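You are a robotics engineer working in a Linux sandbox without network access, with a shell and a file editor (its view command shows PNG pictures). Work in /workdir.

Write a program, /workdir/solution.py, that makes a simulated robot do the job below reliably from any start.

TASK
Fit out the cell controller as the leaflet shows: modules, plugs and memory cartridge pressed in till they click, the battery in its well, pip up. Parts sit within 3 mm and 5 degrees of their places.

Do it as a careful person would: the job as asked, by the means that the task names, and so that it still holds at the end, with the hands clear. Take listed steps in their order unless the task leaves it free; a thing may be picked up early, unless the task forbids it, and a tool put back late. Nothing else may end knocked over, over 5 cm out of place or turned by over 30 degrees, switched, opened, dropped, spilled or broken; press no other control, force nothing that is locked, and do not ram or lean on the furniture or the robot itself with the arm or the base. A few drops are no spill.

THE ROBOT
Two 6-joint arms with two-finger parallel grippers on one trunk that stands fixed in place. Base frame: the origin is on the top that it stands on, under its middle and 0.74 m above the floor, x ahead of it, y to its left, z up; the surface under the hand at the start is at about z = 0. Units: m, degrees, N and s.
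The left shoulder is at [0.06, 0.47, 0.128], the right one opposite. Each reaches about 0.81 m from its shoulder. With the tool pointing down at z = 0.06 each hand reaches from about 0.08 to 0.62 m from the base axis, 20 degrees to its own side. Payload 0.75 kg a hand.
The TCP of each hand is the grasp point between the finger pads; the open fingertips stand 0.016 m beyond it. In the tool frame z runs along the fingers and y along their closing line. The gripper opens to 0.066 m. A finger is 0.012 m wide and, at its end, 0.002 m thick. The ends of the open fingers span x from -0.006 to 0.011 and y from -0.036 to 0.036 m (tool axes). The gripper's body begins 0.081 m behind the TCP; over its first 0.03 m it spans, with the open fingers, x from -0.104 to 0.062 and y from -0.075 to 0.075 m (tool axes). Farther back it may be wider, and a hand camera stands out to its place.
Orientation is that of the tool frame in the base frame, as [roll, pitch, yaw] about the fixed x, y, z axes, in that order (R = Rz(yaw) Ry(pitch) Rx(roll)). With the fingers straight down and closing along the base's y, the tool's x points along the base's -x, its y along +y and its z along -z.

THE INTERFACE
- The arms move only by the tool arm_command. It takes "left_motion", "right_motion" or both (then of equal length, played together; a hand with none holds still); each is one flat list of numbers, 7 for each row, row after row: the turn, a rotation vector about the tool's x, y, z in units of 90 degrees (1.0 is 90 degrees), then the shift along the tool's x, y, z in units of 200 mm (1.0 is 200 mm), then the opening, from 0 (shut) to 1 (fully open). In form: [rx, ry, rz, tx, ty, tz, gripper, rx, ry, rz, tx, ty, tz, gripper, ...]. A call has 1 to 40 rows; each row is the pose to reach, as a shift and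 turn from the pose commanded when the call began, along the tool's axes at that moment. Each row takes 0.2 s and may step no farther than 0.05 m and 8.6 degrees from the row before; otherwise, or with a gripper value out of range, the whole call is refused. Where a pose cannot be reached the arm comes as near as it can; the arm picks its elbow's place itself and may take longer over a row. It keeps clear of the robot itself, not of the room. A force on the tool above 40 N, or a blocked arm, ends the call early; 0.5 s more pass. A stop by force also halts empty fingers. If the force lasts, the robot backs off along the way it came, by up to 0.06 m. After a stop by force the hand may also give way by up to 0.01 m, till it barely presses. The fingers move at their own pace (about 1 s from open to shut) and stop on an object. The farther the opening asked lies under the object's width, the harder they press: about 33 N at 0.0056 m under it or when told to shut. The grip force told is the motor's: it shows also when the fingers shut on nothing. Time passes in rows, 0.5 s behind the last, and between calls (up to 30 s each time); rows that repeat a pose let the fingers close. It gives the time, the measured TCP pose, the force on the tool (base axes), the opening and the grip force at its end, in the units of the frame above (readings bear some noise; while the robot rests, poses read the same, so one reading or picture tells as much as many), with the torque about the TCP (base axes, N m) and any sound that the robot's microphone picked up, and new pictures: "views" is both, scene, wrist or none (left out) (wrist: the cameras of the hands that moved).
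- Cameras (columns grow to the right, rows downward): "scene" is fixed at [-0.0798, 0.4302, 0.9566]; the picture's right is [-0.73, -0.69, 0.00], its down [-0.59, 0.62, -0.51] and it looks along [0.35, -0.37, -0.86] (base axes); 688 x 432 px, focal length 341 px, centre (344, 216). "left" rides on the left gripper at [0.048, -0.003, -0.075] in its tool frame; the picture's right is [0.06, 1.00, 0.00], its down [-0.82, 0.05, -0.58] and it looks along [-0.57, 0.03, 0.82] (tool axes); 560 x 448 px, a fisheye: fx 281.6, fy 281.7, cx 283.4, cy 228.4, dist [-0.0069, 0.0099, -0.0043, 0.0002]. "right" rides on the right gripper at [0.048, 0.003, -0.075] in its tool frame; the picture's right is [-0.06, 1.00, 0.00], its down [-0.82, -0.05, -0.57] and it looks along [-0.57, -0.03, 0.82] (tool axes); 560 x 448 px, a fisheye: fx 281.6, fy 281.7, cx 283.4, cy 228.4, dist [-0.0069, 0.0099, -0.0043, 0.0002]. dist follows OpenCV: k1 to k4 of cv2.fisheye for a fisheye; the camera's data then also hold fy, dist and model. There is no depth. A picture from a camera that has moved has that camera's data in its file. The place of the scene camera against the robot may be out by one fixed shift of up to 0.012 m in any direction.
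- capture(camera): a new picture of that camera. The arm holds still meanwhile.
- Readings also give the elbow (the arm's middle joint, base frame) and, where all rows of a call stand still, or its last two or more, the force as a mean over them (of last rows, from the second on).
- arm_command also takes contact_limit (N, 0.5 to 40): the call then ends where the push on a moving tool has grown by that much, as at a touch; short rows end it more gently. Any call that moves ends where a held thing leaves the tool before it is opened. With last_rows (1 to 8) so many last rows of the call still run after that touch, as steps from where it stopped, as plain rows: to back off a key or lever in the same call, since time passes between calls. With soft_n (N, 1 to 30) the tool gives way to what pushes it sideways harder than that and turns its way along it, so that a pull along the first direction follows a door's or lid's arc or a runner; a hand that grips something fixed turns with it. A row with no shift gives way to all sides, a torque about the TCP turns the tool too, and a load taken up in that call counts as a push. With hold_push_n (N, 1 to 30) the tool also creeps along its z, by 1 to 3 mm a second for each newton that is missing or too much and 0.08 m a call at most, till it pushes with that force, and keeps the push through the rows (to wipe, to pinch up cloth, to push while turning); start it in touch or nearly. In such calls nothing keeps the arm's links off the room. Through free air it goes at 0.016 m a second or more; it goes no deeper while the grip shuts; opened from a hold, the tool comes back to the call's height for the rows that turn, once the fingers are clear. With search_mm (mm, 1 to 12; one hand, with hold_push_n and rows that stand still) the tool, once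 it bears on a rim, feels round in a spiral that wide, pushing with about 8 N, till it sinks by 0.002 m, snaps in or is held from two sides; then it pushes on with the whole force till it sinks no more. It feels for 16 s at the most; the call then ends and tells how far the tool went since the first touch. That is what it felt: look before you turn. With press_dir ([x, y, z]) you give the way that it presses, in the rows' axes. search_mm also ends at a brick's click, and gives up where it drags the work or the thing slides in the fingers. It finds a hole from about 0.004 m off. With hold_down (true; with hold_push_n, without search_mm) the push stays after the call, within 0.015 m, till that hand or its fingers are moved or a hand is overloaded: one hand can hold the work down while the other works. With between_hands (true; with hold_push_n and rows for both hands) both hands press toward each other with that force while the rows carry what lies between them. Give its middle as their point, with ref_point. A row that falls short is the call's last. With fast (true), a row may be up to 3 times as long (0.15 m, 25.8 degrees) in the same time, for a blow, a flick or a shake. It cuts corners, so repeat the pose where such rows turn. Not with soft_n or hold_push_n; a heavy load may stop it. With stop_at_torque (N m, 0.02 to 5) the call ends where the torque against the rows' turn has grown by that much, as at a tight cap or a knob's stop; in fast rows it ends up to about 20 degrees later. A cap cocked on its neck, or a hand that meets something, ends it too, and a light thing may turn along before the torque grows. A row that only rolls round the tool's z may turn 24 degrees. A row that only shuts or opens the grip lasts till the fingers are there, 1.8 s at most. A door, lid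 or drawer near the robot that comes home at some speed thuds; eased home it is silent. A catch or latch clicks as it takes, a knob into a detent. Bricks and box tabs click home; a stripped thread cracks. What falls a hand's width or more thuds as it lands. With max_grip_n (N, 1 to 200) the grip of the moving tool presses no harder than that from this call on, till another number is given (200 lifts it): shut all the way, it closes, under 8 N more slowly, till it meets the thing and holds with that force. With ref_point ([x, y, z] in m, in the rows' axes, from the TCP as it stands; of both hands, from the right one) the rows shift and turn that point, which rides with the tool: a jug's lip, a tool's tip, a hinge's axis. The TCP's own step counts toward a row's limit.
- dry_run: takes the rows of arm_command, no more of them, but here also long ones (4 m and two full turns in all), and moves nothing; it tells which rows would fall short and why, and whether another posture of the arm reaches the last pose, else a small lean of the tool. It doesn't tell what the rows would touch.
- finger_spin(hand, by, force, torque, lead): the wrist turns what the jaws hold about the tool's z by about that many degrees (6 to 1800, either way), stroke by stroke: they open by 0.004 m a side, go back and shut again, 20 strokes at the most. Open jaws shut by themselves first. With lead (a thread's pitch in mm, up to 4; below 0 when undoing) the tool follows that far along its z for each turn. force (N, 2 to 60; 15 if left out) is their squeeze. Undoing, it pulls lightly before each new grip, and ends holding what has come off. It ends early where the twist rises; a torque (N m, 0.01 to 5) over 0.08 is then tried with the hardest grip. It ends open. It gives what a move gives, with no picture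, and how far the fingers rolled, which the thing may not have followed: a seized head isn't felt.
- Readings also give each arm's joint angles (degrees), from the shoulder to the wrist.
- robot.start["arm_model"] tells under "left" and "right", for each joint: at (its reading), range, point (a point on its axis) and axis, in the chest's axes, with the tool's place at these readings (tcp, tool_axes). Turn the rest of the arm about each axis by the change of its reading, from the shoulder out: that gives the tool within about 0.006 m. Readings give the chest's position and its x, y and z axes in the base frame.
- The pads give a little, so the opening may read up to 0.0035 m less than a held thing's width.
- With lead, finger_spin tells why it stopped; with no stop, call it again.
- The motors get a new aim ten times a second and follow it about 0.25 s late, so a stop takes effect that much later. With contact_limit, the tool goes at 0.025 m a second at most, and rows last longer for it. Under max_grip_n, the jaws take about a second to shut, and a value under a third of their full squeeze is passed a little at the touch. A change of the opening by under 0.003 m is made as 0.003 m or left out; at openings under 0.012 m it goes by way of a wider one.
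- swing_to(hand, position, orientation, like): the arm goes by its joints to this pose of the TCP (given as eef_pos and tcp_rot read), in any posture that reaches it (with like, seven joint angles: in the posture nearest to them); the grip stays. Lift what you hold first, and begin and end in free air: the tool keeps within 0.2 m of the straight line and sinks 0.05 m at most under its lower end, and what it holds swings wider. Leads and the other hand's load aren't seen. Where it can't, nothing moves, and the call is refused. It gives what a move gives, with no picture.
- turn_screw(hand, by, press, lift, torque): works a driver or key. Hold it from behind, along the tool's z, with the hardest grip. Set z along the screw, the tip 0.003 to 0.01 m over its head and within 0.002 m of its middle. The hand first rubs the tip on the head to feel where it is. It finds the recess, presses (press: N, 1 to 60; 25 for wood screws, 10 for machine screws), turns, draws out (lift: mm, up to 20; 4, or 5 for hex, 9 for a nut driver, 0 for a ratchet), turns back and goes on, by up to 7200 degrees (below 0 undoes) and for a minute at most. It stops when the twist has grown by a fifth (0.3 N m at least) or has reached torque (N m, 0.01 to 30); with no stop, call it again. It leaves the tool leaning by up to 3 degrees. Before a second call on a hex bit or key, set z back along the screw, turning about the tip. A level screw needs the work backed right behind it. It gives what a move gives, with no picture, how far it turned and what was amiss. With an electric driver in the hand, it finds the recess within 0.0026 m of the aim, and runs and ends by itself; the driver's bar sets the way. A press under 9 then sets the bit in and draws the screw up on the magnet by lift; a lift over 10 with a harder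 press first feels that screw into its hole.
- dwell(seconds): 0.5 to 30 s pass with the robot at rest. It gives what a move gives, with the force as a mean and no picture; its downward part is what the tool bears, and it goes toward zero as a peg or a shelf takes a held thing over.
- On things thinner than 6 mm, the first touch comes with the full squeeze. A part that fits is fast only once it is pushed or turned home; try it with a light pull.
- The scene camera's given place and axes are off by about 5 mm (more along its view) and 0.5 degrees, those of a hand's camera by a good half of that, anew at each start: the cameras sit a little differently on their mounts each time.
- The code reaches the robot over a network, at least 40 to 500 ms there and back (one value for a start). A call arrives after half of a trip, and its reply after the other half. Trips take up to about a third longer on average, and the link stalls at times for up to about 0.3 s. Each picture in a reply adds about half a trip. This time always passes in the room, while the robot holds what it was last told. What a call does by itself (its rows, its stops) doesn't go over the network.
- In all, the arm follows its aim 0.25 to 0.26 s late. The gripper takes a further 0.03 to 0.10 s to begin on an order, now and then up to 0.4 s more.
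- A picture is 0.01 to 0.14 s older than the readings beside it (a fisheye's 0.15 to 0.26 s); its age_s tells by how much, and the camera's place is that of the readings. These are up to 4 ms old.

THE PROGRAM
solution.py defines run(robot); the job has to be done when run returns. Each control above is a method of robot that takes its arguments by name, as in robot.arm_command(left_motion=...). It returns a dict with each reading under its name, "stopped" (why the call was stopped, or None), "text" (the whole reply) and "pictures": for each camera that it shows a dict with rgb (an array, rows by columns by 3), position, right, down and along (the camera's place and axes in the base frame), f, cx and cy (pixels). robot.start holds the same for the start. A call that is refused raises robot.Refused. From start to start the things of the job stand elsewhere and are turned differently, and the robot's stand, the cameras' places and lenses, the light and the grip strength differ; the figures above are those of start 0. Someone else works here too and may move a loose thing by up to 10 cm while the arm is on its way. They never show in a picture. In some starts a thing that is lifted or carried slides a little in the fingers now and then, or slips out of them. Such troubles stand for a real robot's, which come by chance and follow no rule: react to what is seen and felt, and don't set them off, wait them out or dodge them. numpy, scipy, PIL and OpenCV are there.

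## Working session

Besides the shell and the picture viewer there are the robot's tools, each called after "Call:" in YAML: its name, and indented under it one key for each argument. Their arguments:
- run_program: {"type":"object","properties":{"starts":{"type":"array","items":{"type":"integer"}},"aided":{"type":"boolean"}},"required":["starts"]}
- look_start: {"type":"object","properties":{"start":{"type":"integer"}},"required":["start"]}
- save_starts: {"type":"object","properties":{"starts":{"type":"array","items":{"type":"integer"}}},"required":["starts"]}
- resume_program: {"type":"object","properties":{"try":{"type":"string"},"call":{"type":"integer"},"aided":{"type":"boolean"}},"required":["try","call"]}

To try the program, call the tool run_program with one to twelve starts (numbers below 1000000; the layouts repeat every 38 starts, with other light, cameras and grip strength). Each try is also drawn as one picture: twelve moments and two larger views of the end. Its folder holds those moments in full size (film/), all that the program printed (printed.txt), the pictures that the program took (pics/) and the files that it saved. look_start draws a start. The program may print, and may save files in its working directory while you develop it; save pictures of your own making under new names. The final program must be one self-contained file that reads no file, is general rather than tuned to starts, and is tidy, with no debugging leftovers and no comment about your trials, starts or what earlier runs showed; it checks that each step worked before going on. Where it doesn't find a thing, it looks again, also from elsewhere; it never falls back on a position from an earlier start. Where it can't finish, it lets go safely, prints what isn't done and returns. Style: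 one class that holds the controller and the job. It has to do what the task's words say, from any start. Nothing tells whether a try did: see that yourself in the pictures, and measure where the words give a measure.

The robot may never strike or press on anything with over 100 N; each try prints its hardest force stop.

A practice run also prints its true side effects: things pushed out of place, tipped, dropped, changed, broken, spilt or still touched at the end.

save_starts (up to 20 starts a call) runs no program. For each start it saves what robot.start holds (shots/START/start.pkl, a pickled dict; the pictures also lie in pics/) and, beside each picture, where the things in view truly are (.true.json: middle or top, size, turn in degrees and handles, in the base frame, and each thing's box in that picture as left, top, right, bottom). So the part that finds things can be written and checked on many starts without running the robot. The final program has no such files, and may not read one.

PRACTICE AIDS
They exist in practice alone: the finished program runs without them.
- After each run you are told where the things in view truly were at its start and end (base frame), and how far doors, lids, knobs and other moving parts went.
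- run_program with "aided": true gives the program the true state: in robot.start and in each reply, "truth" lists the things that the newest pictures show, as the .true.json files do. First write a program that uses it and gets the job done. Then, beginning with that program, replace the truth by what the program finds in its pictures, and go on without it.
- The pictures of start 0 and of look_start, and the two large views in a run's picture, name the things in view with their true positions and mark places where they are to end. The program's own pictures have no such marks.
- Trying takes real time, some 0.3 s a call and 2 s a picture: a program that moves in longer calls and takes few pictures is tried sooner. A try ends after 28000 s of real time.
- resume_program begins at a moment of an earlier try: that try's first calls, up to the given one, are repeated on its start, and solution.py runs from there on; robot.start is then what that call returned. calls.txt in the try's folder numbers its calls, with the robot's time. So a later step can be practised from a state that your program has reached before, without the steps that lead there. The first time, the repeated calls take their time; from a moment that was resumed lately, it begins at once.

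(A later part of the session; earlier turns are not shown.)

```bash
cd /workdir && cat src/c_eye.py src/d_parts.py
```

```text
    # ---------------------------------------------------------------- pictures

    def picture(self, hand):
        """The hand's newest picture, with the arm's state."""
        shots = self.reply.get("pictures") or {}
        view = dict(shots.pop(hand) if hand in shots else self.robot.capture(camera=hand)["pictures"][hand])
        view.update(hand=hand, reading=self.reading[hand] + self.lash[hand], width=self.reply[hand + "_grip_width"])
        view["smooth"] = cv2.GaussianBlur(view["rgb"].astype(np.float32), (0, 0), 0.7)
        view["open"] = self.unhidden(view)
        return view

    def unhidden(self, view, fingers=True):
        """The pixels that show the room, and not the lens's rim or the fingers."""
        mask = np.zeros(view["rgb"].shape[:2], np.uint8)
        cv2.circle(mask, (int(view["cx"]), int(view["cy"])), int(1.06 * view["f"]), 1, -1)
        mask[:4] = mask[-20:] = mask[:, :4] = mask[:, -4:] = 0
        back = inv(self.lens(view["hand"]))
        rim = 3 + int(view["f"] / 0.09 * np.sqrt(self.covariance[7, 7] + self.covariance[25, 25]) * MM / 2)
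        for finger in self.fingers(view["width"]) * fingers:
            for z in np.unique(finger[:, 2]):
                pixels = self.project(view, apply(back, finger[abs(finger[:, 2] - z) < 0.009]))
                hull = cv2.convexHull(np.int32(pixels))
                cv2.fillConvexPoly(mask, hull, 0)
                cv2.polylines(mask, [hull], True, 0, 2 * rim)
        return mask > 0

    def camera(self, view):
        hand = view["hand"]
        return self.tool(hand, view["reading"] + self.errors[hand][:6]) @ self.lens(hand)

    @staticmethod
    def project(view, points):
        """Pixels of points given in the camera's frame."""
        radius = np.hypot(points[..., 0], points[..., 1]) + 1e-12
        angle = np.arctan2(radius, points[..., 2])
        bent = angle * np.polyval(np.r_[view["dist"][::-1], 1], angle ** 2) / radius
        return points[..., :2] * bent[..., None] * (view["f"], view["fy"]) + (view["cx"], view["cy"])

    @staticmethod
    def look_up(image, pixels):
        """Values of an image at pixels; nought outside."""
        column, row = np.moveaxis(np.rint(pixels).astype(int), -1, 0)
        inside = (column >= 0) & (row >= 0) & (column < image.shape[1]) & (row < image.shape[0])
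        values = image[row * inside, column * inside]
        values[~inside] = 0
        return values

    def flatten(self, view, image, T, xs, ys):
        """The image as it would lie on the plane z = 0 of T, which is given from the camera."""
        x, y = np.meshgrid(xs, ys)
        pixels = self.project(view, apply(T, np.stack([x, y, 0 * x], -1))).astype(np.float32)
        return cv2.remap(image, pixels[..., 0], pixels[..., 1], cv2.INTER_LINEAR)

    @staticmethod
    def shaded(points, eye, boxes):
        """Which points the boxes hide from the eye."""
        ray = unit(eye - points) + 1e-9
        near = (boxes[None, :, 0] + 0.1 * MM - points[:, None]) / ray[:, None]
        far = (boxes[None, :, 1] - 0.1 * MM - points[:, None]) / ray[:, None]
        enter, leave = np.minimum(near, far).max(-1), np.maximum(near, far).min(-1)
        return ((leave > enter) & (leave > 0)).any(1)

    def edge_candidates(self, view, pixels, normals, steps, reach):
        """The strongest edges across each sample: their offsets in pixels and their quality."""
        offsets = np.arange(-reach - 1.5, reach + 1.51, 0.5)
        profile = 0
        for side in (-1.5, 0, 1.5):
            at = pixels[:, None] + offsets[:, None] * normals[:, None] + side * normals[:, None, ::-1] * (1, -1)
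            profile = profile + cv2.remap(view["smooth"], *np.float32(np.moveaxis(at, -1, 0)), cv2.INTER_CUBIC) / 3
        slope = (profile[:, 2:] - profile[:, :-2]) / (profile.mean(1, keepdims=True) + 12)
        slope = np.where(steps.any(1)[:, None], (slope * steps[:, None]).sum(-1), np.linalg.norm(slope, axis=-1))
        before, peak, after = slope[:, :-2], slope[:, 1:-1], slope[:, 2:]
        offsets = offsets[2:-2] + 0.25 * (before - after) / np.minimum(before - 2 * peak + after, -1e-9)
        strength = np.where((peak >= before) & (peak > after) & (peak > 0), peak, 0)
        best = np.argsort(-strength, 1)[:, :4]
        strength = np.take_along_axis(strength, best, 1)
        quality = strength ** 2 / (strength ** 2 + 0.03 ** 2) * (0.5 + 0.5 * strength / (strength[:, :1] + 1e-9))
        return np.take_along_axis(offsets, best, 1), quality

    def fit(self, view, start, edges, solids, covariance, guesses=60):
        """Fits a model's edges to the picture, from the pose start (given from the camera) with that covariance.

        solids: (pose from the model, boxes) of what may hide edges.
        Returns the pose, the picture's information on it, and the share of the edges that were met."""
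        prior, root, moved = np.linalg.inv(covariance), np.linalg.cholesky(covariance), np.zeros(6)
        for coarse in (True, False, False):
            T = start @ from_twist(moved)
            eye = inv(T)[:3, 3]
            shown = edges(eye) if callable(edges) else edges
            shown = shown[self.look_up(view["open"], self.project(view, apply(T, shown[:, :3])))]
            for place, boxes in solids:
                shown = shown[~self.shaded(apply(inv(place), shown[:, :3]), apply(inv(place), eye), boxes)]
            if len(shown) < 12:
                return start, np.zeros((6, 6)), 0.0
            points = shown[:, :3]
            pixels = self.project(view, apply(T, points))
            rates = np.stack([self.project(view, apply(T, points + 1e-5 * d)) - pixels for d in (X, Y, Z)], -1) / 1e-5
            normals = unit(np.einsum("nij,nj->ni", rates, shown[:, 3:6]))[:, ::-1] * (-1, 1)
            rates = np.einsum("ni,nij->nj", normals, rates)
            side = np.where((rates * shown[:, 6:9]).sum(1) < 0, -1, 1)[:, None]
            J = np.c_[rates, np.cross(points, rates)] * side
            reach = np.clip(np.ceil(2.5 * np.linalg.norm(J @ root, axis=1).mean()), 3, 14) if coarse else 3
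            offsets, quality = self.edge_candidates(view, pixels, normals * side, shown[:, 9:], reach)
            tries = self.random.normal(size=(guesses if coarse else 1, 6)) @ root.T
            tries[0] = 0
            products = (J[:, :, None] * J[:, None]).reshape(-1, 36)
            for width in (3, 3, 2, 2, 2, 1.4, 1.4, 1, 1) if coarse else (1, 1, 0.7, 0.7):
                miss = offsets - (tries @ J.T)[..., None]
                match = quality * np.exp(-0.5 * (miss / width) ** 2)
                weight = 0.25 / width ** 2 / (match.sum(-1) + 0.15)
                information = ((match.sum(-1) * weight) @ products).reshape(-1, 6, 6)
                pull = ((match * miss).sum(-1) * weight) @ J - (tries + moved) @ prior
                tries = tries + 1.3 * np.linalg.solve(information + prior, pull[..., None])[..., 0]
            best = np.argmax(match.max(-1).sum(1) - ((tries + moved) @ prior * (tries + moved)).sum(1))
            moved = moved + tries[best]
        return start @ from_twist(moved), information[best], match[best].max(-1).mean()

    # ---------------------------------------------------------------- the rack, and calibration on it

    def rack_model(self):
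        edges = [outline(-139.5, 139.5, -55.2, 50.2, 3, "metal", 8), outline(-115.8, 115.8, -41.5, 33.4, RACK_TOP, step=8)]
        boxes = [box(-115.8, 115.8, -41.5, -26.7, 0, 20.2), box(-115.8, 115.8, 26.7, 33.4, 0, 20.2),
                 box(-115.8, 115.8, -41.5, -28.5, 0, RACK_TOP), box(-115.8, 115.8, 28.5, 33.4, 0, RACK_TOP)]
        wall = -115.8
        for x, width, label in zip(SLOTS.values(), SLOT_WIDTHS, LABELS):
            left, right = x - width / 2 - 0.7, x + width / 2 + 0.7
            edges += [outline(left + 1.7, right - 1.7, -38.5, -30.5, RACK_TOP, label),
                      outline(left, right, -26.7, 26.7, 20.2, step=8), outline(left, right, -26.7, 26.7, RACK_FLOOR, step=8),
                      outline(x - 6.9, x + 6.9, 7.4, 15.1, 19.3)]
            boxes += [box(wall, left, -27, 27, 0, 20.2), box(wall + 1.2, left - 1.2, -27, 27, 0, RACK_TOP)]
            wall = right
        boxes += [box(wall, 115.8, -27, 27, 0, 20.2), box(wall + 1.2, 115.8, -27, 27, 0, RACK_TOP)]
        return np.vstack(edges), np.array(boxes)

    def label_rows(self, view, guess, reach, count):
        """Places near the guess where blue, red, green and yellow lie in a row, as poses of the rack from the camera."""
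        middle = pose(np.array([49, -34.5, RACK_TOP]) * MM)
        plane = guess @ middle
        xs, ys = np.arange(-reach - 0.07, reach + 0.07, 0.002), np.arange(-reach - 0.02, reach + 0.02, 0.002)
        flat = self.flatten(view, view["smooth"], plane, xs, ys) + 4
        r, g, b = np.moveaxis(flat / flat.sum(-1, keepdims=True), -1, 0)
        maps = [cv2.blur(np.clip(m, 0, 0.15), (9, 3)) for m in (b - g, r - g, g - np.maximum(r, b), np.minimum(r, g) - b)]
        shapes = [(yaw, size) for yaw in range(-20, 21, 2) for size in (0.9, 0.95, 1, 1.05, 1.1)]
        scores = np.ones((len(shapes),) + r.shape, np.float32)
        for score, (yaw, size) in zip(scores, shapes):
            for i, m in enumerate(maps):
                shift = turn(Z, yaw)[:2, 0] * size * 15.5 * (1.5 - i)
                score *= cv2.warpAffine(m, np.c_[np.eye(2), shift], m.shape[::-1]) + 0.003
        best = scores.max(0)
        for _ in range(count):
            _, top, _, (column, row) = cv2.minMaxLoc(best)
            if top < 0.04 ** 4:
                return
            yaw, size = shapes[scores[:, row, column].argmax()]
            cv2.circle(best, (column, row), 15, 0, -1)
            place = apply(plane, np.array([xs[column], ys[row], 0])) / size
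            yield pose(place, plane[:3, :3] @ turn(Z, yaw)) @ inv(middle)

    def search_rack(self, view, guess, reach, count=1):
        """Finds the rack by its labels, then by all its edges."""
        edges, boxes = self.rack_model()
        labels = edges[(abs(edges[:, 1] + 0.0345) < 0.0045) & (edges[:, 2] > 0.021) & edges[:, 9:].any(1)]
        middle = pose(np.array([49, -34.5, RACK_TOP]) * MM)
        found = []
        for T in self.label_rows(view, guess, reach, count):
            loose = spread([4, 4, 8, 3, 3, 3], middle)
            for part in (labels[labels[:, 0] > -0.012], labels, edges, edges):
                T, information, score = self.fit(view, T, part, [(pose(), boxes)], loose)
                loose = np.linalg.inv(information / 6 + np.linalg.inv(spread([4, 4, 8, 3, 3, 3], middle)))
            found.append((T, information, score))
        return max(found, key=lambda f: f[2], default=(None, None, 0))

    def camera_rates(self, hand, q):
        """The camera's pose, and its twist for a change of each calibrated figure and of the rack's place."""
        points, axes, T = chain(q)
        local = T @ self.lens(hand)
        back, camera = adjoint(inv(local)), self.seat(hand) @ local
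        J = np.zeros((6, 39))
        first = 18 * HANDS.index(hand)
        J[:, first:first + 18] = np.hstack([back @ np.c_[np.cross(points, axes), axes].T * TWIST_UNIT[3],
                                            np.diag(TWIST_UNIT), back * TWIST_UNIT])
        J[:, 36:] = -(adjoint(inv(camera) @ self.rack) * TWIST_UNIT)[:, [0, 1, 5]]
        return camera, J

    def calibrate(self, view, T, information):
        """Adds a sighting of the rack and fits both arms' errors and the rack's place to all sightings."""
        A = adjoint(T)
        noise = A @ np.linalg.inv(information + np.eye(6)) @ A.T + spread([0.5, 0.5, 0.5, 0.15, 0.15, 0.15])
        self.sightings.append((view["hand"], view["reading"], T, np.linalg.inv(noise)))
        prior = 1 / np.r_[ARM_SPREAD, ARM_SPREAD, 1e3, 1e3, 1e3] ** 2
        for step in range(3):
            H, pull = np.diag(prior), -prior * np.r_[self.errors["left"], self.errors["right"], 0, 0, 0]
            for hand, reading, seen, weight in self.sightings:
                camera, J = self.camera_rates(hand, reading + self.errors[hand][:6])
                miss = to_twist(inv(camera) @ self.rack @ inv(seen))
                weight = weight / (1 + miss @ weight @ miss / 12) if step else weight
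                H, pull = H + J.T @ weight @ J, pull + J.T @ weight @ miss
            change = np.linalg.solve(H, pull)
            self.errors = {"left": self.errors["left"] + change[:18], "right": self.errors["right"] + change[18:36]}
            self.rack = self.rack @ pose(np.r_[change[36:38] * MM, 0], turn(Z, change[38]))
        self.covariance = np.linalg.inv(H)

    # ---------------------------------------------------------------- finding the parts

    def colours(self, view):
        """For each colour, how likely each pixel has it."""
        if "colours" not in view:
            pixels = view["smooth"][::3, ::3][view["open"][::3, ::3]]
            r, g, b = np.log(pixels + 6).T
            table = (abs(r - g + 0.33) < 0.16) & (abs(b - g - 0.03) < 0.11) & (g > 4.5)
            if table.sum() > 1700:
                self.table_colour[view["hand"]] = np.median(pixels[table], 0)
            r, g, b = np.moveaxis(np.log((view["smooth"] + 80) / (self.table_colour[view["hand"]] + 80)), -1, 0)
            view["tint"] = np.stack([r - g, b - g, g], -1)
            weights = np.float32(list(COLOURS.values()))
            scores = np.tensordot(weights[:, :3], view["tint"], (1, 2)) + weights[:, 3, None, None]
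            odds = np.exp(scores - scores.max(0))
            view["colours"] = dict(zip(COLOURS, odds * view["open"] / odds.sum(0)))
        return view["colours"]

    @staticmethod
    def layers(name):
        """A part as a stack of convex layers, each with its colour (None: any)."""
        (x, y, z), (_, colour, cap) = HALF[name], PARTS[name]
        colour, split = colour if colour in COLOURS else "grey", z - cap * MM
        if "battery" in name:
            ring = np.array([turn(Z, a)[:, 0] for a in range(0, 360, 30)])
            stack = [(None, 0.8 * x * ring, -z, -z), (colour, x * ring, -z, z), (None, 0.8 * x * ring, z, z)]
        else:
            ring = CORNERS[::2] * (x, y, 0)
            stack = [("grey", ring, -z, split), (colour, ring, split, z)][int(split < -z + MM):]
        return [(tone, np.vstack([ring + low * Z, ring + high * Z])) for tone, ring, low, high in stack]

    @staticmethod
    def resting(name, place, rest, yaw):
        return pose((*place[:2], abs(RESTS[rest][2]) @ HALF[name]), turn(Z, yaw) @ RESTS[rest])

    def on_level(self, view, pixel, height):
        """The point at that height which the pixel shows."""
        bent = (pixel - (view["cx"], view["cy"])) / (view["f"], view["fy"])
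        angle = np.linalg.norm(bent) + 1e-9
        camera = self.camera(view)
        ray = camera[:3, :3] @ np.r_[np.sin(angle) * bent / angle, np.cos(angle)]
        return camera[:3, 3] + ray * (height - camera[2, 3]) / min(ray[2], -0.05)

    def match(self, view, name, poses, reach):
        """Slides the part's coloured shape in each pose over the picture; gives the scores and the shifted poses."""
        camera, maps, layers = self.camera(view), self.colours(view), self.layers(name)
        back = inv(camera)
        size = np.linalg.norm(HALF[name])
        scale = min(1.0, 15 * np.linalg.norm(poses[0][:3, 3] - camera[:3, 3]) / (size * view["f"]))
        half, slack = 21, int(np.ceil(reach / size * 15)) + 1
        centre = self.project(view, apply(back, poses[0][:3, 3]))
        crop = np.c_[scale * np.eye(2), half + slack - scale * centre]
        tones = {tone for tone, _ in layers if tone}
        patch = {key: cv2.warpAffine(np.float32(image), crop, (2 * (half + slack) + 1,) * 2)
                 for key, image in [(tone, maps[tone]) for tone in tones | {"table"}] + [("open", view["open"])]}
        patch["other"] = 0.5 * patch["table"] + 0.5 * (patch["open"] - sum(patch[tone] for tone in tones))
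        results = []
        for T in poses:
            middle = self.project(view, apply(back, T[:3, 3]))
            drawn = np.zeros((2 * half + 1,) * 2, np.uint8)
            height = apply(inv(T), camera[:3, 3])[2]
            for index in np.argsort([-abs(height - corners[:, 2].mean()) for _, corners in layers]):
                pixels = (self.project(view, apply(back @ T, layers[index][1])) - middle) * scale + half
                cv2.fillConvexPoly(drawn, cv2.convexHull(np.int32((pixels + 0.07 * (half - pixels) / 2) * 16)), int(index) + 1, shift=4)
            areas = [(tone, np.isin(drawn, [i + 1 for i, layer in enumerate(layers) if layer[0] == tone])) for tone in tones]
            areas = [(tone, area) for tone, area in areas if area.sum() > 0.12 * np.count_nonzero(drawn)]
            areas.append(("other", (cv2.dilate(drawn, np.ones((7, 7))) > 0) & (drawn == 0)))
            score = 1
            for tone, area in areas:
                kernel = np.float32(area / (area.sum() + 1e-6))
                met, shown = (cv2.matchTemplate(patch[key], kernel, cv2.TM_CCORR) for key in (tone, "open"))
                score = score * (met + 0.02) / (0.75 * shown + 0.27)
            _, top, _, spot = cv2.minMaxLoc(score)
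            place = self.on_level(view, centre + (np.array(spot) - slack) / scale, T[2, 3])
            results.append((top, pose(place, T[:3, :3])))
        return results

    @staticmethod
    def top_edges(name):
        """The edges within a part's top: a plug's holes and screws, a module's sockets."""
        top, edges = HALF[name][2] / MM, []
        if "plug" in name:
            for y in (-9.1, 0, 9.1) if "supply" in name else (np.arange(6) - 2.5) * 5.1:
                edges += [circle(x, y, top, 1.65, "dark", 6) for x in (-4.05, 4.05)] + [circle(0, y, top, 1.2, "light", 4)]
        for other, (slot, x, y, _, yaw) in SEATS.items():
            if "module" not in other and name == slot + " module":
                dx, dy, _ = abs(turn(Z, yaw)) @ HALF[other] / MM + 1.4
                edges.append(circle(x, y, top, dx, count=18) if "battery" in other else outline(x - dx, x + dx, y - dy, y + dy, top, step=3))
        return edges

    def part_edges(self, name, eye):
        """The edges of a part that an eye at that place (in the part's frame) sees."""
        (x, y, z), (_, colour, cap) = HALF[name] / MM, PARTS[name]
        if "battery" in name:
            ring = [x * turn(Z, heading(eye) + a)[:, 0] for a in range(0, 360, 20)]
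        else:
            ring = [np.array(corner) for corner in ((x, y, 0), (-x, y, 0), (-x, -y, 0), (x, -y, 0))]
        sides = [(a, b, unit(np.cross(b - a, Z))) for a, b in zip(ring, ring[1:] + ring[:1])]
        facing = [normal @ (eye / MM - a) > 0 for a, _, normal in sides]
        step, edges = 4 if z > 20 else 2, []
        for (a, b, normal), front, before in zip(sides, facing, facing[-1:] + facing):
            if front != before or (front and len(ring) == 4):
                edges.append(edge(a - z * Z, a + z * Z, normal, step=step))
            for end in (-z, z):
                if front or (eye[2] / MM - end) * end > 0:
                    edges.append(edge(a + end * Z, b + end * Z, normal, step=step))
            if front and cap < 2 * z:
                edges.append(edge(a + (z - cap) * Z, b + (z - cap) * Z, Z, colour, step))
        if unit(eye / MM - z * Z)[2] > 0.35 and np.linalg.norm(eye) < 0.17:
            edges += self.top_edges(name)
        return np.vstack(edges)

    def fit_lying(self, view, name, T, sigma):
        """Refines the pose of a part that rests on the table; gives the pose and the share of its edges that were met."""
        camera = self.camera(view)
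        level = pose(axes=T[:3, :3].T)
        others = [(inv(T) @ place, np.array([(-HALF[other], HALF[other])])) for other, place in self.where.items()
                  if other != name and np.linalg.norm(place[:3, 3] - T[:3, 3]) < 0.12]
        spin = 0.01 if "battery" in name and abs(T[2, 2]) > 0.5 else 2.5 * sigma
        seen, _, score = self.fit(view, inv(camera) @ T, lambda eye: self.part_edges(name, eye), others,
                                  spread([sigma, sigma, 0.7, 0.3, 0.3, spin], level), 30)
        axes = levelled((camera @ seen)[:3, :3])
        return pose(self.on_level(view, self.project(view, seen[:3, 3]), T[2, 3]), axes), score

    def tints(self, view, T, points):
        """The tint at points of a part, and whether most of them show."""
        self.colours(view)
        pixels = self.project(view, apply(inv(self.camera(view)) @ T, points * MM))
        tint = cv2.remap(view["tint"], *np.float32(np.moveaxis(pixels, -1, 0)), cv2.INTER_LINEAR)
        return tint, self.look_up(view["open"], pixels).mean() > 0.8

    def marks(self, view, name, T):
        """How well the part's marks bear out that its top is where T has it: over 1 is sure, under -1 surely not."""
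        half, colour, cap = HALF[name] / MM, *PARTS[name][1:]
        eye = apply(inv(T), self.camera(view)[:3, 3]) / MM
        facing = (abs(eye) - half) / np.linalg.norm(eye)
        if "plug" in name:
            x, y = np.meshgrid(np.arange(-2, 2.1), np.arange(-12, 12.1, 0.5))
            tint, shown = self.tints(view, T, np.stack([x, y, 0 * x + np.sign(eye[2]) * half[2]], -1))
            screws = (tint - cv2.GaussianBlur(tint, (1, 0), sigmaX=0, sigmaY=4)).mean(1).std(0).sum()
            return np.sign(eye[2]) * np.log(screws / 0.03 + 0.01) * 2 * np.clip(4 * facing[2], 0, 1) * shown
        if "battery" in name:
            return 1.0
        axis = int(facing[1] > facing[0] and "module" in name)
        across, offset = np.meshgrid(np.linspace(-0.7, 0.7, 12) * half[1 - axis], [-4, -3, -2, 2, 3, 4])
        points = np.sign(eye[axis]) * half[axis] * np.eye(3)[axis] + across[..., None] * np.eye(3)[1 - axis]
        tint, shown = self.tints(view, T, points + (offset + (half[2] - cap if "module" in name else -6))[..., None] * Z)
        step = tint[3:].mean(0) - tint[:3].mean(0)
        step = np.c_[step[:, 0] + step[:, 2], step[:, 2], step[:, 1] + step[:, 2]]
        step = step @ unit(np.array(STEPS[colour], float))
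        return (np.median(step) if "module" in name else step.mean()) / 0.04 * shown * (facing[axis] > 0.15)

    def lettering(self, view, T):
        """How much more print a module's top bears at the back, where it belongs, than at the front."""
        x, y = np.meshgrid(np.arange(-9, 9.1, 0.5), np.arange(14.5, 20.6, 0.5))
        amounts = []
        for side in (1, -1):
            tint, shown = self.tints(view, T, np.stack([x, side * y, 0 * x + 29], -1))
            green = tint[..., 2] - tint[..., 2].mean(0)
            amounts.append((green - green.mean(1, keepdims=True)).std() + 0.01 if shown else np.nan)
        return np.nan_to_num(np.log(amounts[0] / amounts[1]))

    def recognise(self, view, name, place, reach, rests):
        """The part's best pose near that place in the picture, with the merit of its shape and the verdict of its marks."""
        capped = "module" in name and PARTS[name][1] in COLOURS
        found = []
        for rest in rests:
            on_end = rest in ("upright", "head")
            yaws = [0] if "battery" in name and on_end else range(0, 360 if capped and not on_end else 180, 15)
            score, T = max(self.match(view, name, [self.resting(name, place, rest, yaw) for yaw in yaws], reach), key=lambda f: f[0])
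            if score < 0.4:
                continue
            turns = (0,) if len(yaws) != 12 else (0, 180) if PARTS[name][1] in COLOURS else (0, 90, 180, 270)
            for angle in turns:
                fitted, edges = self.fit_lying(view, name, pose(T[:3, 3], turn(Z, angle) @ T[:3, :3]), 2.5)
                found.append((fitted, score + edges, self.marks(view, name, fitted)))
        return max(found, key=lambda f: 8 * f[1] + min(f[2], 3) + 0.02 * f[2], default=(None, 0, 0))
```

```bash
cd /workdir && cat src/e_find.py src/f_plan.py
```

```text
    # ---------------------------------------------------------------- looking round

    def viewpoints(self, hand, target, distances, leans, bearings=(-180, 180), count=200):
        """Tool poses from which the camera sees the target."""
        pick = self.random.uniform
        for _ in range(count):
            axes = turn(Z, pick(*bearings)) @ turn(Y, pick(*leans)) @ turn(Z, pick(-180, 180)) @ DOWN
            ray = unit(np.array([pick(-0.25, 0.05), pick(-0.1, 0.1), 1]))
            yield pose(target - axes @ (pick(*distances) * ray + self.lens(hand)[:3, 3]), axes)

    def look_from(self, hand, poses, value=lambda q: 0, gap=0.015):
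        """Goes to the best of the poses that is clear, and gives the picture from there."""
        obstacles = self.obstacles(hand)
        postures = [q for q in (self.joints_for(hand, T) for T in poses) if self.within_reach(hand, q)]
        for q in sorted(postures, key=lambda q: abs(q - self.joints(hand)).max() / 100 - value(q)):
            if self.clearance(hand, q, obstacles) > gap:
                self.take_turn(hand)
                self.widen(hand, 0.066)
                path = self.route(hand, self.joints(hand), q, obstacles)
                if path is not None and self.accepted(hand, path):
                    self.require(self.follow(hand, path, views="wrist"))
                    return self.picture(hand)
        return None

    def find_leaflet(self, views):
        """Fits the rim of the leaflet's white face to the pictures; tells whether its foot and a side were seen."""
        rim = outline(-210, 210, 4, 300, 0, step=20)
        probes = apply(LEAFLET_FACE, rim[:, :3] + np.array([4, 12, 30, -4, -12, -30])[:, None, None] * MM * rim[:, 6:9])
        mean, deviation = np.array([self.rack[0, 3] + 0.3, self.rack[1, 3], -90]), np.array([0.08, 0.12, 12])
        for view in views:
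            self.colours(view)
            view["white"] = np.clip((view["tint"] @ (1, -1, 0) - 0.05) / 0.07, 0, 1) * (view["tint"][..., 2] > -0.35)
        for _ in range(6):
            tries = mean + deviation * self.random.normal(size=(1000, 3))
            points = np.array([apply(pose((x, y, 0), turn(Z, yaw)), probes) for x, y, yaw in tries])
            scores = 0
            for view in views:
                pixels = self.project(view, apply(inv(self.camera(view)), points))
                white, shown = self.look_up(view["white"], pixels), self.look_up(view["open"], pixels)
                scores = scores + ((white[:, :3] - white[:, 3:]) * shown[:, :3] * shown[:, 3:]).mean(1)
            best = np.argsort(-scores.sum(1))[:15]
            mean, deviation = tries[best].mean(0), 1.2 * tries[best].std(0)
        foot, left, right = [scores[best[0], rim[:, 6:9] @ inward > 0.9].mean() for inward in (Y, X, -X)]
        self.note("leaflet", mean, foot, left, right)  #D
        if foot > 0.5 and left + right > 0.5:
            self.leaflet = pose((*mean[:2], 0), turn(Z, mean[2]))
        return self.leaflet is not None

    def sight_rack(self, view):
        """Finds the rack in the picture, and calibrates on it."""
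        camera = self.camera(view)
        if self.rack is None:
            T, information, score = self.search_rack(view, inv(camera) @ pose((0.24, 0, 0), turn(Z, -90)), 0.16, 3)
        else:
            T, information, score = self.search_rack(view, inv(camera) @ self.rack, 0.05, 2)
        self.note("rack %.2f" % score, score and self.rack is not None and to_twist(T @ inv(self.rack) @ camera) / TWIST_UNIT)  #D
        if score < 0.52:
            return False
        if self.rack is None:
            self.rack = pose((camera @ T)[:3, 3] * (1, 1, 0), turn(Z, heading((camera @ T)[:3, 0])))
        self.calibrate(view, T, information)
        return True

    def find_workplace(self):
        """Finds the rack and the leaflet from well back, where the hands have room in any case."""
        for hand in HANDS:
            self.require(self.slide(hand, pose((0.22, self.tool(hand)[1, 3], 0.27), self.tool(hand)[:3, :3]), 1.0))
        views = []
        for hand, pitch, yaw in (("left", 0, 0), ("left", 6, -22), ("left", 12, 15), ("left", -15, 0),
                                 ("right", 0, 0), ("right", 6, 22), ("right", 12, -15), ("right", -15, 0)):
            self.take_turn(hand)
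            place = (0.19, 0.17 * SHOULDER[hand][1], 0.25)
            self.travel(hand, pose(place, turn(Z, yaw) @ turn(Y, -pitch) @ DOWN), views="wrist")
            view = self.picture(hand)
            if self.sight_rack(view):
                views.append(view)
                if len(views) > 1 and self.find_leaflet(views):
                    return
        raise Trouble("the rack and the leaflet are not to be seen")

    def calibrate_arm(self, hand):
        """Looks at the rack from the postures that tell most about the arm's errors."""
        weight = np.linalg.inv(spread([0.7, 0.7, 0.7, 0.2, 0.2, 0.2]))

        def gain(q):
            J = self.camera_rates(hand, q)[1]
            return np.linalg.slogdet(np.eye(6) + weight @ J @ self.covariance @ J.T)[1]

        target, good = apply(self.rack, np.array([0.03, -0.01, 0.02])), 0
        for _ in range(16):
            view = self.look_from(hand, self.viewpoints(hand, target, (0.18, 0.3), (0, 40), count=300), gain, 0.03)
            good += view is not None and self.sight_rack(view)
            if good == 8:
                return
        if good < 4:
            raise Trouble(f"the {hand} camera does not see the rack")

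    def missing(self):
        return [name for name in PARTS if name not in self.where and name != self.load]

    def lose(self, name, place):
        self.note("lost", name, place)  #D
        self.where.pop(name, None)
        self.inspected.discard(name)
        self.last_seen[name] = place

    def rests(self, name, doubting=False):
        """The ways in which to expect a part to rest."""
        if doubting or name in self.tumbled:
            return ("upright", "side") if "battery" in name else tuple(RESTS)
        if name in self.where:
            return (max(RESTS, key=lambda rest: RESTS[rest][2] @ self.where[name][2, :3]),)
        return ("upright",) if "battery" in name else ("side", "upright") if name in self.last_seen else ("side",)

    def patches(self, view, tone):
        """Places and sizes of the patches of one colour that no known thing accounts for."""
        eye = self.camera(view)[:3, 3]
        mask = cv2.morphologyEx(np.uint8(self.colours(view)[tone] > 0.5), cv2.MORPH_OPEN, np.ones((3, 3)))
        _, _, stats, centres = cv2.connectedComponentsWithStats(mask)
        for area, centre in zip(stats[1:, 4], centres[1:]):
            place = self.on_level(view, centre, 0.015)
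            far = np.linalg.norm(place - eye)
            if far < 0.48 and self.on_table(place):
                obstacles = self.obstacles(view["hand"], self.missing())
                if min(self.distance(point, obstacles) for point in np.linspace(place, eye, 30)[:-4]) > 0.002:
                    yield place, np.sqrt(area) * far / view["f"]

    def spot(self, view, doubting):
        """Notes the missing parts that the picture shows."""
        for tone in (*list(COLOURS)[2:], "grey"):
            for place, size in self.patches(view, tone):
                found = []
                for name in self.missing():
                    bulk = np.cbrt(np.prod(2 * HALF[name]))
                    if tone == (PARTS[name][1] if PARTS[name][1] in COLOURS else "grey") and 0.45 < size / bulk < 1.7:
                        reach = 0.6 * bulk if "module" in name and tone != "grey" else 0.3 * bulk + 0.003
                        T, merit, verdict = self.recognise(view, name, place, reach, self.rests(name, doubting))
                        if merit > 1.1 and (verdict > 2.5 or "module" not in name):
                            found.append(("module" in name, verdict, name, T))
                if found:
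                    name, T = max(found, key=lambda f: f[:2])[2:]
                    for other, near in list(self.where.items()):
                        if other not in self.fitted and np.all(abs(apply(inv(T), near[:3, 3])) < HALF[name] + 0.004):
                            self.lose(other, near[:3, 3])
                    self.where[name] = T
                    self.note_pose("spot", name, T)  #D

    def survey(self):
        """Looks over the table till each part has a place; first where one has gone missing."""
        points = np.array([(x, y, 0.01) for x in np.arange(-0.06, 0.7, 0.04) for y in np.arange(-0.6, 0.61, 0.04)])
        fixed = self.obstacles(self.working, PARTS)
        points = points[[self.on_table(p) and self.distance(p, fixed) > 0.01 for p in points]]
        unseen = np.exp(-(np.linalg.norm(points - (0.25, 0, 0), axis=1) / 0.6) ** 4)
        for name in set(self.missing()) & set(self.last_seen):
            unseen *= 1 + 40 * np.exp(-(np.linalg.norm((points - self.last_seen[name])[:, :2], axis=1) / 0.13) ** 2)
        for count in range(30):
            if not self.missing():
                return
            if count == 15:
                for name in set(self.where) - set(self.fitted):
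                    self.lose(name, self.where[name][:3, 3])
            sides = {hand: unseen * (np.linalg.norm(points - SHOULDER[hand], axis=1) < 0.56) for hand in HANDS}
            hand = max(HANDS, key=lambda h: sides[h].sum() * (2.5 if h == self.working else 1))
            optics = dict(self.robot.start["pictures"][hand], hand=hand, width=0.066)
            mask = self.unhidden(optics)

            def shown(q):
                local = apply(inv(self.tool(hand, q) @ self.lens(hand)), points)
                return self.look_up(mask, self.project(optics, local)) * (np.linalg.norm(local, axis=1) < 0.42)

            targets = self.random.choice(points, 40, p=sides[hand] / sides[hand].sum())
            poses = [T for target in targets for T in self.viewpoints(hand, target, (0.22, 0.32), (0, 35), count=8)]
            view = self.look_from(hand, poses, lambda q: 6 * unseen @ shown(q) / sides[hand].sum(), 0.025)
            if view is not None:
                unseen[shown(self.joints(hand))] *= 0.15
                self.spot(view, count >= 10)
        if self.missing():
            raise Trouble("not found: " + ", ".join(self.missing()))

    def review(self, view):
        """Gives up the loose parts whose places show bare table."""
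        bare = cv2.erode(np.uint8(self.colours(view)["table"] > 0.6), np.ones((9, 9)))
        back = inv(self.camera(view))
        for name, T in list(self.where.items()):
            local = apply(back @ T, 0.6 * CORNERS * HALF[name])
            if name not in self.fitted and np.linalg.norm(local[0]) < 0.25 and self.look_up(bare, self.project(view, local)).all():
                self.lose(name, T[:3, 3])

    def inspect(self, name):
        """Looks at a part closely, till it is sure where the part lies and which end is its top."""
        misses = 0
        for count in range(7):
            T = self.where[name]
            bearing = heading(T[:3, 2]) + 180 * (count % 2)
            bearings = (bearing - 35, bearing + 35) if count % 3 else (-180, 180)
            leans = (20 + 3 * count, 40 + 3 * count)
            hands = sorted(HANDS, key=lambda h: np.linalg.norm(T[:3, 3] - SHOULDER[h]) - 0.15 * (h == self.working))
            views = (self.look_from(h, self.viewpoints(h, T[:3, 3], (0.15, 0.21), leans, bearings)) for h in hands)
            view = next(filter(None, views), None)
            if view is None:
                continue
            self.review(view)
            if self.missing():
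                return
            seen, merit, verdict = self.recognise(view, name, T[:3, 3], 0.02, self.rests(name, misses > 1))
            self.note_pose("inspect %.2f %.1f" % (merit, verdict), name, seen)  #D
            if merit < 1.1 or verdict < -1:
                misses += 1
                continue
            self.where[name] = seen
            if verdict > (2.5 if "module" in name else 0.8):
                self.inspected.add(name)
                return
        self.lose(name, self.where[name][:3, 3])
        raise Trouble("it cannot be made out")

    # ---------------------------------------------------------------- choosing grips and places

    @staticmethod
    def seat_of(name):
        """Where a part belongs, in the rack's frame."""
        module, x, y, z, yaw = SEATS[name]
        return pose(np.array([SLOTS[module] + x, y, z]) * MM, turn(Z, yaw))

    @staticmethod
    def grip_at(name, T, across, tilt):
        """The tool pose that takes a part across that direction; with a positive tilt the camera side is up."""
        level = np.c_[np.cross(Z, across), across, -Z]
        axes = level @ turn(Y, tilt)
        depth = 0.008
        for face in (-Z, np.sign(tilt) * level[:, 0])[:1 + (tilt in TURNING_TILTS)]:
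            extent = abs(face @ T[:3, :3]) @ HALF[name]
            depth = min(depth, (extent - 0.0032 - 0.0047 * abs(axes[:, 0] @ face)) / (axes[:, 2] @ face))
        if tilt == 0 and T[2, 2] > 0.9:
            depth = GRIP_DEPTH[name.split()[-1]] * MM - HALF[name][2]
        return pose(T[:3, 3] + (depth - 0.016) * axes[:, 2] - 0.002 * axes[:, 0], axes)

    @staticmethod
    def gap(name, grip):
        """The width of the part between the fingers; grip: the part in the tool's frame."""
        return 2 * HALF[name][np.argmax(abs(grip[1, :3]))]

    @staticmethod
    def hover(name, T, tool):
        """The tool pose above a grip, with the fingertips clear of the part."""
        top = T[2, 3] + abs(T[2, :3]) @ HALF[name]
        return pose((top + 0.018 - apply(tool, 0.016 * Z)[2]) * Z) @ tool

    def ease(self, hand, tool, obstacles, width, rise=0.04):
        """How well the hand can come down to that pose: over nought if it can."""
        postures = [self.joints_for(hand, pose(up * Z) @ tool) for up in (0, rise)]
        if not all(self.within_reach(hand, q) for q in postures):
            return -1
        room = min(self.clearance(hand, q, obstacles, min(width, 0.066)) for q in postures)
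        return -1 if room < 0 else 1 + min(room, 0.004) * 100 - max(0, 45 - postures[0][2]) / 60

    def options(self, name, T, tilts=(0, 20, -20, -40) + TURNING_TILTS):
        """The grips that are open for a part at T: ease, hand, tool pose and tilt."""
        if "battery" in name and abs(T[2, 2]) > 0.9:
            directions = [turn(Z, angle)[:, 0] for angle in range(0, 360, 30)]
        elif "battery" in name:
            directions = [sign * np.cross(Z, T[:3, 2]) for sign in (-1, 1)]
        else:
            directions = [sign * T[:3, axis] for axis in range(3) for sign in (-1, 1) if abs(T[2, axis]) < 0.5]
        for hand in HANDS:
            obstacles = self.obstacles(hand, (name,))
            for across in directions:
                for tilt in tilts:
                    tool = self.grip_at(name, T, unit(across * (1, 1, 0)), tilt)
                    ease = self.ease(hand, tool, obstacles, self.gap(name, inv(tool) @ T) + 0.014)
                    if ease > 0:
                        yield ease, hand, tool, tilt

    def fitting_grips(self, name, T):
        """The ways in which a part at T can be taken and fitted: ease, hand, tool pose and the pose at its seat."""
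        if T[2, 2] < 0.9:
            return
        for ease, hand, tool, _ in self.options(name, T, (0,)):
            grip, seat = inv(tool) @ T, self.rack @ self.seat_of(name)
            if "battery" in name:
                goals = [pose(seat[:3, 3], turn(Z, angle) @ seat[:3, :3] @ DOWN @ grip[:3, :3]) for angle in (0, 180)]
            else:
                goals = [seat] * (abs(grip[1, 1]) > 0.9).item()
            for goal in goals:
                reach = self.ease(hand, pose(0.002 * Z) @ goal @ inv(grip), self.obstacles(hand, (name,)), self.gap(name, grip) + 0.006, 0.08)
                if reach > 0:
                    yield ease + reach, hand, tool, goal

    def moves_left(self, name, T):
        """A rough count of the moves that a part at T needs before it can be fitted."""
        best = max((grip[0] for grip in self.fitting_grips(name, T)), default=0)
        if best:
            return 0.9 - 0.3 * best
        away = np.linalg.norm((self.rack @ self.seat_of(name) - T)[:2, 3])
        if T[2, 2] > 0.9:
            return 1 + away
        turning = [ease for ease, _, tool, _ in self.options(name, T, TURNING_TILTS) if T[2, 2] < -0.5 or tool[:3, 2] @ T[:3, 2] < 0]
        return away - 2 * T[2, 2] + (2.2 - 0.3 * max(turning) if turning else 4)

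    def places(self, name, hand, grip, axes, count):
        """Poses on the table where the hand can set down a part that it holds by that grip, turned about z from axes."""
        obstacles, near = self.obstacles(hand, (name,)), self.rack @ self.seat_of(name)
        radius = np.linalg.norm((abs(axes) @ HALF[name])[:2]) + 0.012
        for _ in range(count):
            spot = near[:3, 3] + self.random.normal(size=3) * (0.13, 0.17, 0)
            T = pose((*spot[:2], abs(axes[2]) @ HALF[name]), turn(Z, self.random.uniform(0, 360)) @ axes)
            if self.on_table(T[:3, 3], 0.1) and self.distance(T[:3, 3], obstacles) > radius:
                ease = self.ease(hand, T @ inv(grip), obstacles, self.gap(name, grip) + 0.014)
                if ease > 0:
                    yield ease, T

    def moves(self, name, turning):
        """Ways to set a part down elsewhere, with or without a quarter turn toward upright: cost, hand, tool pose and goal."""
        T, seat = self.where[name], self.rack @ self.seat_of(name)
        grips = {hand: [] for hand in HANDS}
        for ease, hand, tool, tilt in sorted(self.options(name, T), key=lambda option: abs(option[3]) / 300 - option[0]):
            axes = turn(tool[:3, 1], -90 * np.sign(tilt) * turning) @ T[:3, :3]
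            if (tilt in TURNING_TILTS) == turning and (axes[2, 2] > T[2, 2] + 0.5 or not turning):
                grips[hand].append((ease, tool, axes))
        for hand in HANDS:
            for ease, tool, axes in grips[hand][:3]:
                spots = [(0.5 * np.linalg.norm((goal - T)[:2, 3]) + np.linalg.norm((goal - seat)[:2, 3]) - 0.3 * (ease + landing), goal)
                         for landing, goal in self.places(name, hand, inv(tool) @ T, axes, 300)]
                for cost, goal in sorted(spots, key=lambda spot: spot[0])[:8]:
                    yield cost + self.moves_left(name, goal), hand, tool, goal

    def feasible(self, name, hand, tool, goal):
        """Whether the hand has a way to that grip, and on to the goal, which the robot accepts."""
        self.take_turn(hand)
        T, obstacles = self.where[name], self.obstacles(hand, (name,))
        end = goal @ inv(T) @ tool
        above, over = self.hover(name, T, tool), pose(0.07 * Z) @ end
        stops = self.joints(hand), self.joints_for(hand, above), self.joints_for(hand, over)
        legs = [self.route(hand, start, stop, obstacles) for start, stop in zip(stops, stops[1:])]
        return all(leg is not None for leg in legs) and self.accepted(hand, [*legs[0], *self.line(hand, above, tool)]) \
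            and self.accepted(hand, [*legs[0][::3], *legs[1], *self.line(hand, over, end)])

    def plan(self, name):
        """The hand, grip and goal that bring a part into its seat, or nearest to being fitted."""
        for _, hand, tool, goal in sorted(self.fitting_grips(name, self.where[name]), key=lambda grip: -grip[0])[:6]:
            if self.feasible(name, hand, tool, goal):
                return hand, tool, goal, True
        plans = list(self.moves(name, True))
        if min((plan[0] for plan in plans), default=1) > 0.3:
            plans += self.moves(name, False)
        for _, hand, tool, goal in sorted(plans, key=lambda plan: plan[0] + 0.1 * (plan[1] != self.working))[:40]:
            if self.feasible(name, hand, tool, goal):
                return hand, tool, goal, False
        raise Trouble("no grip is free")
```

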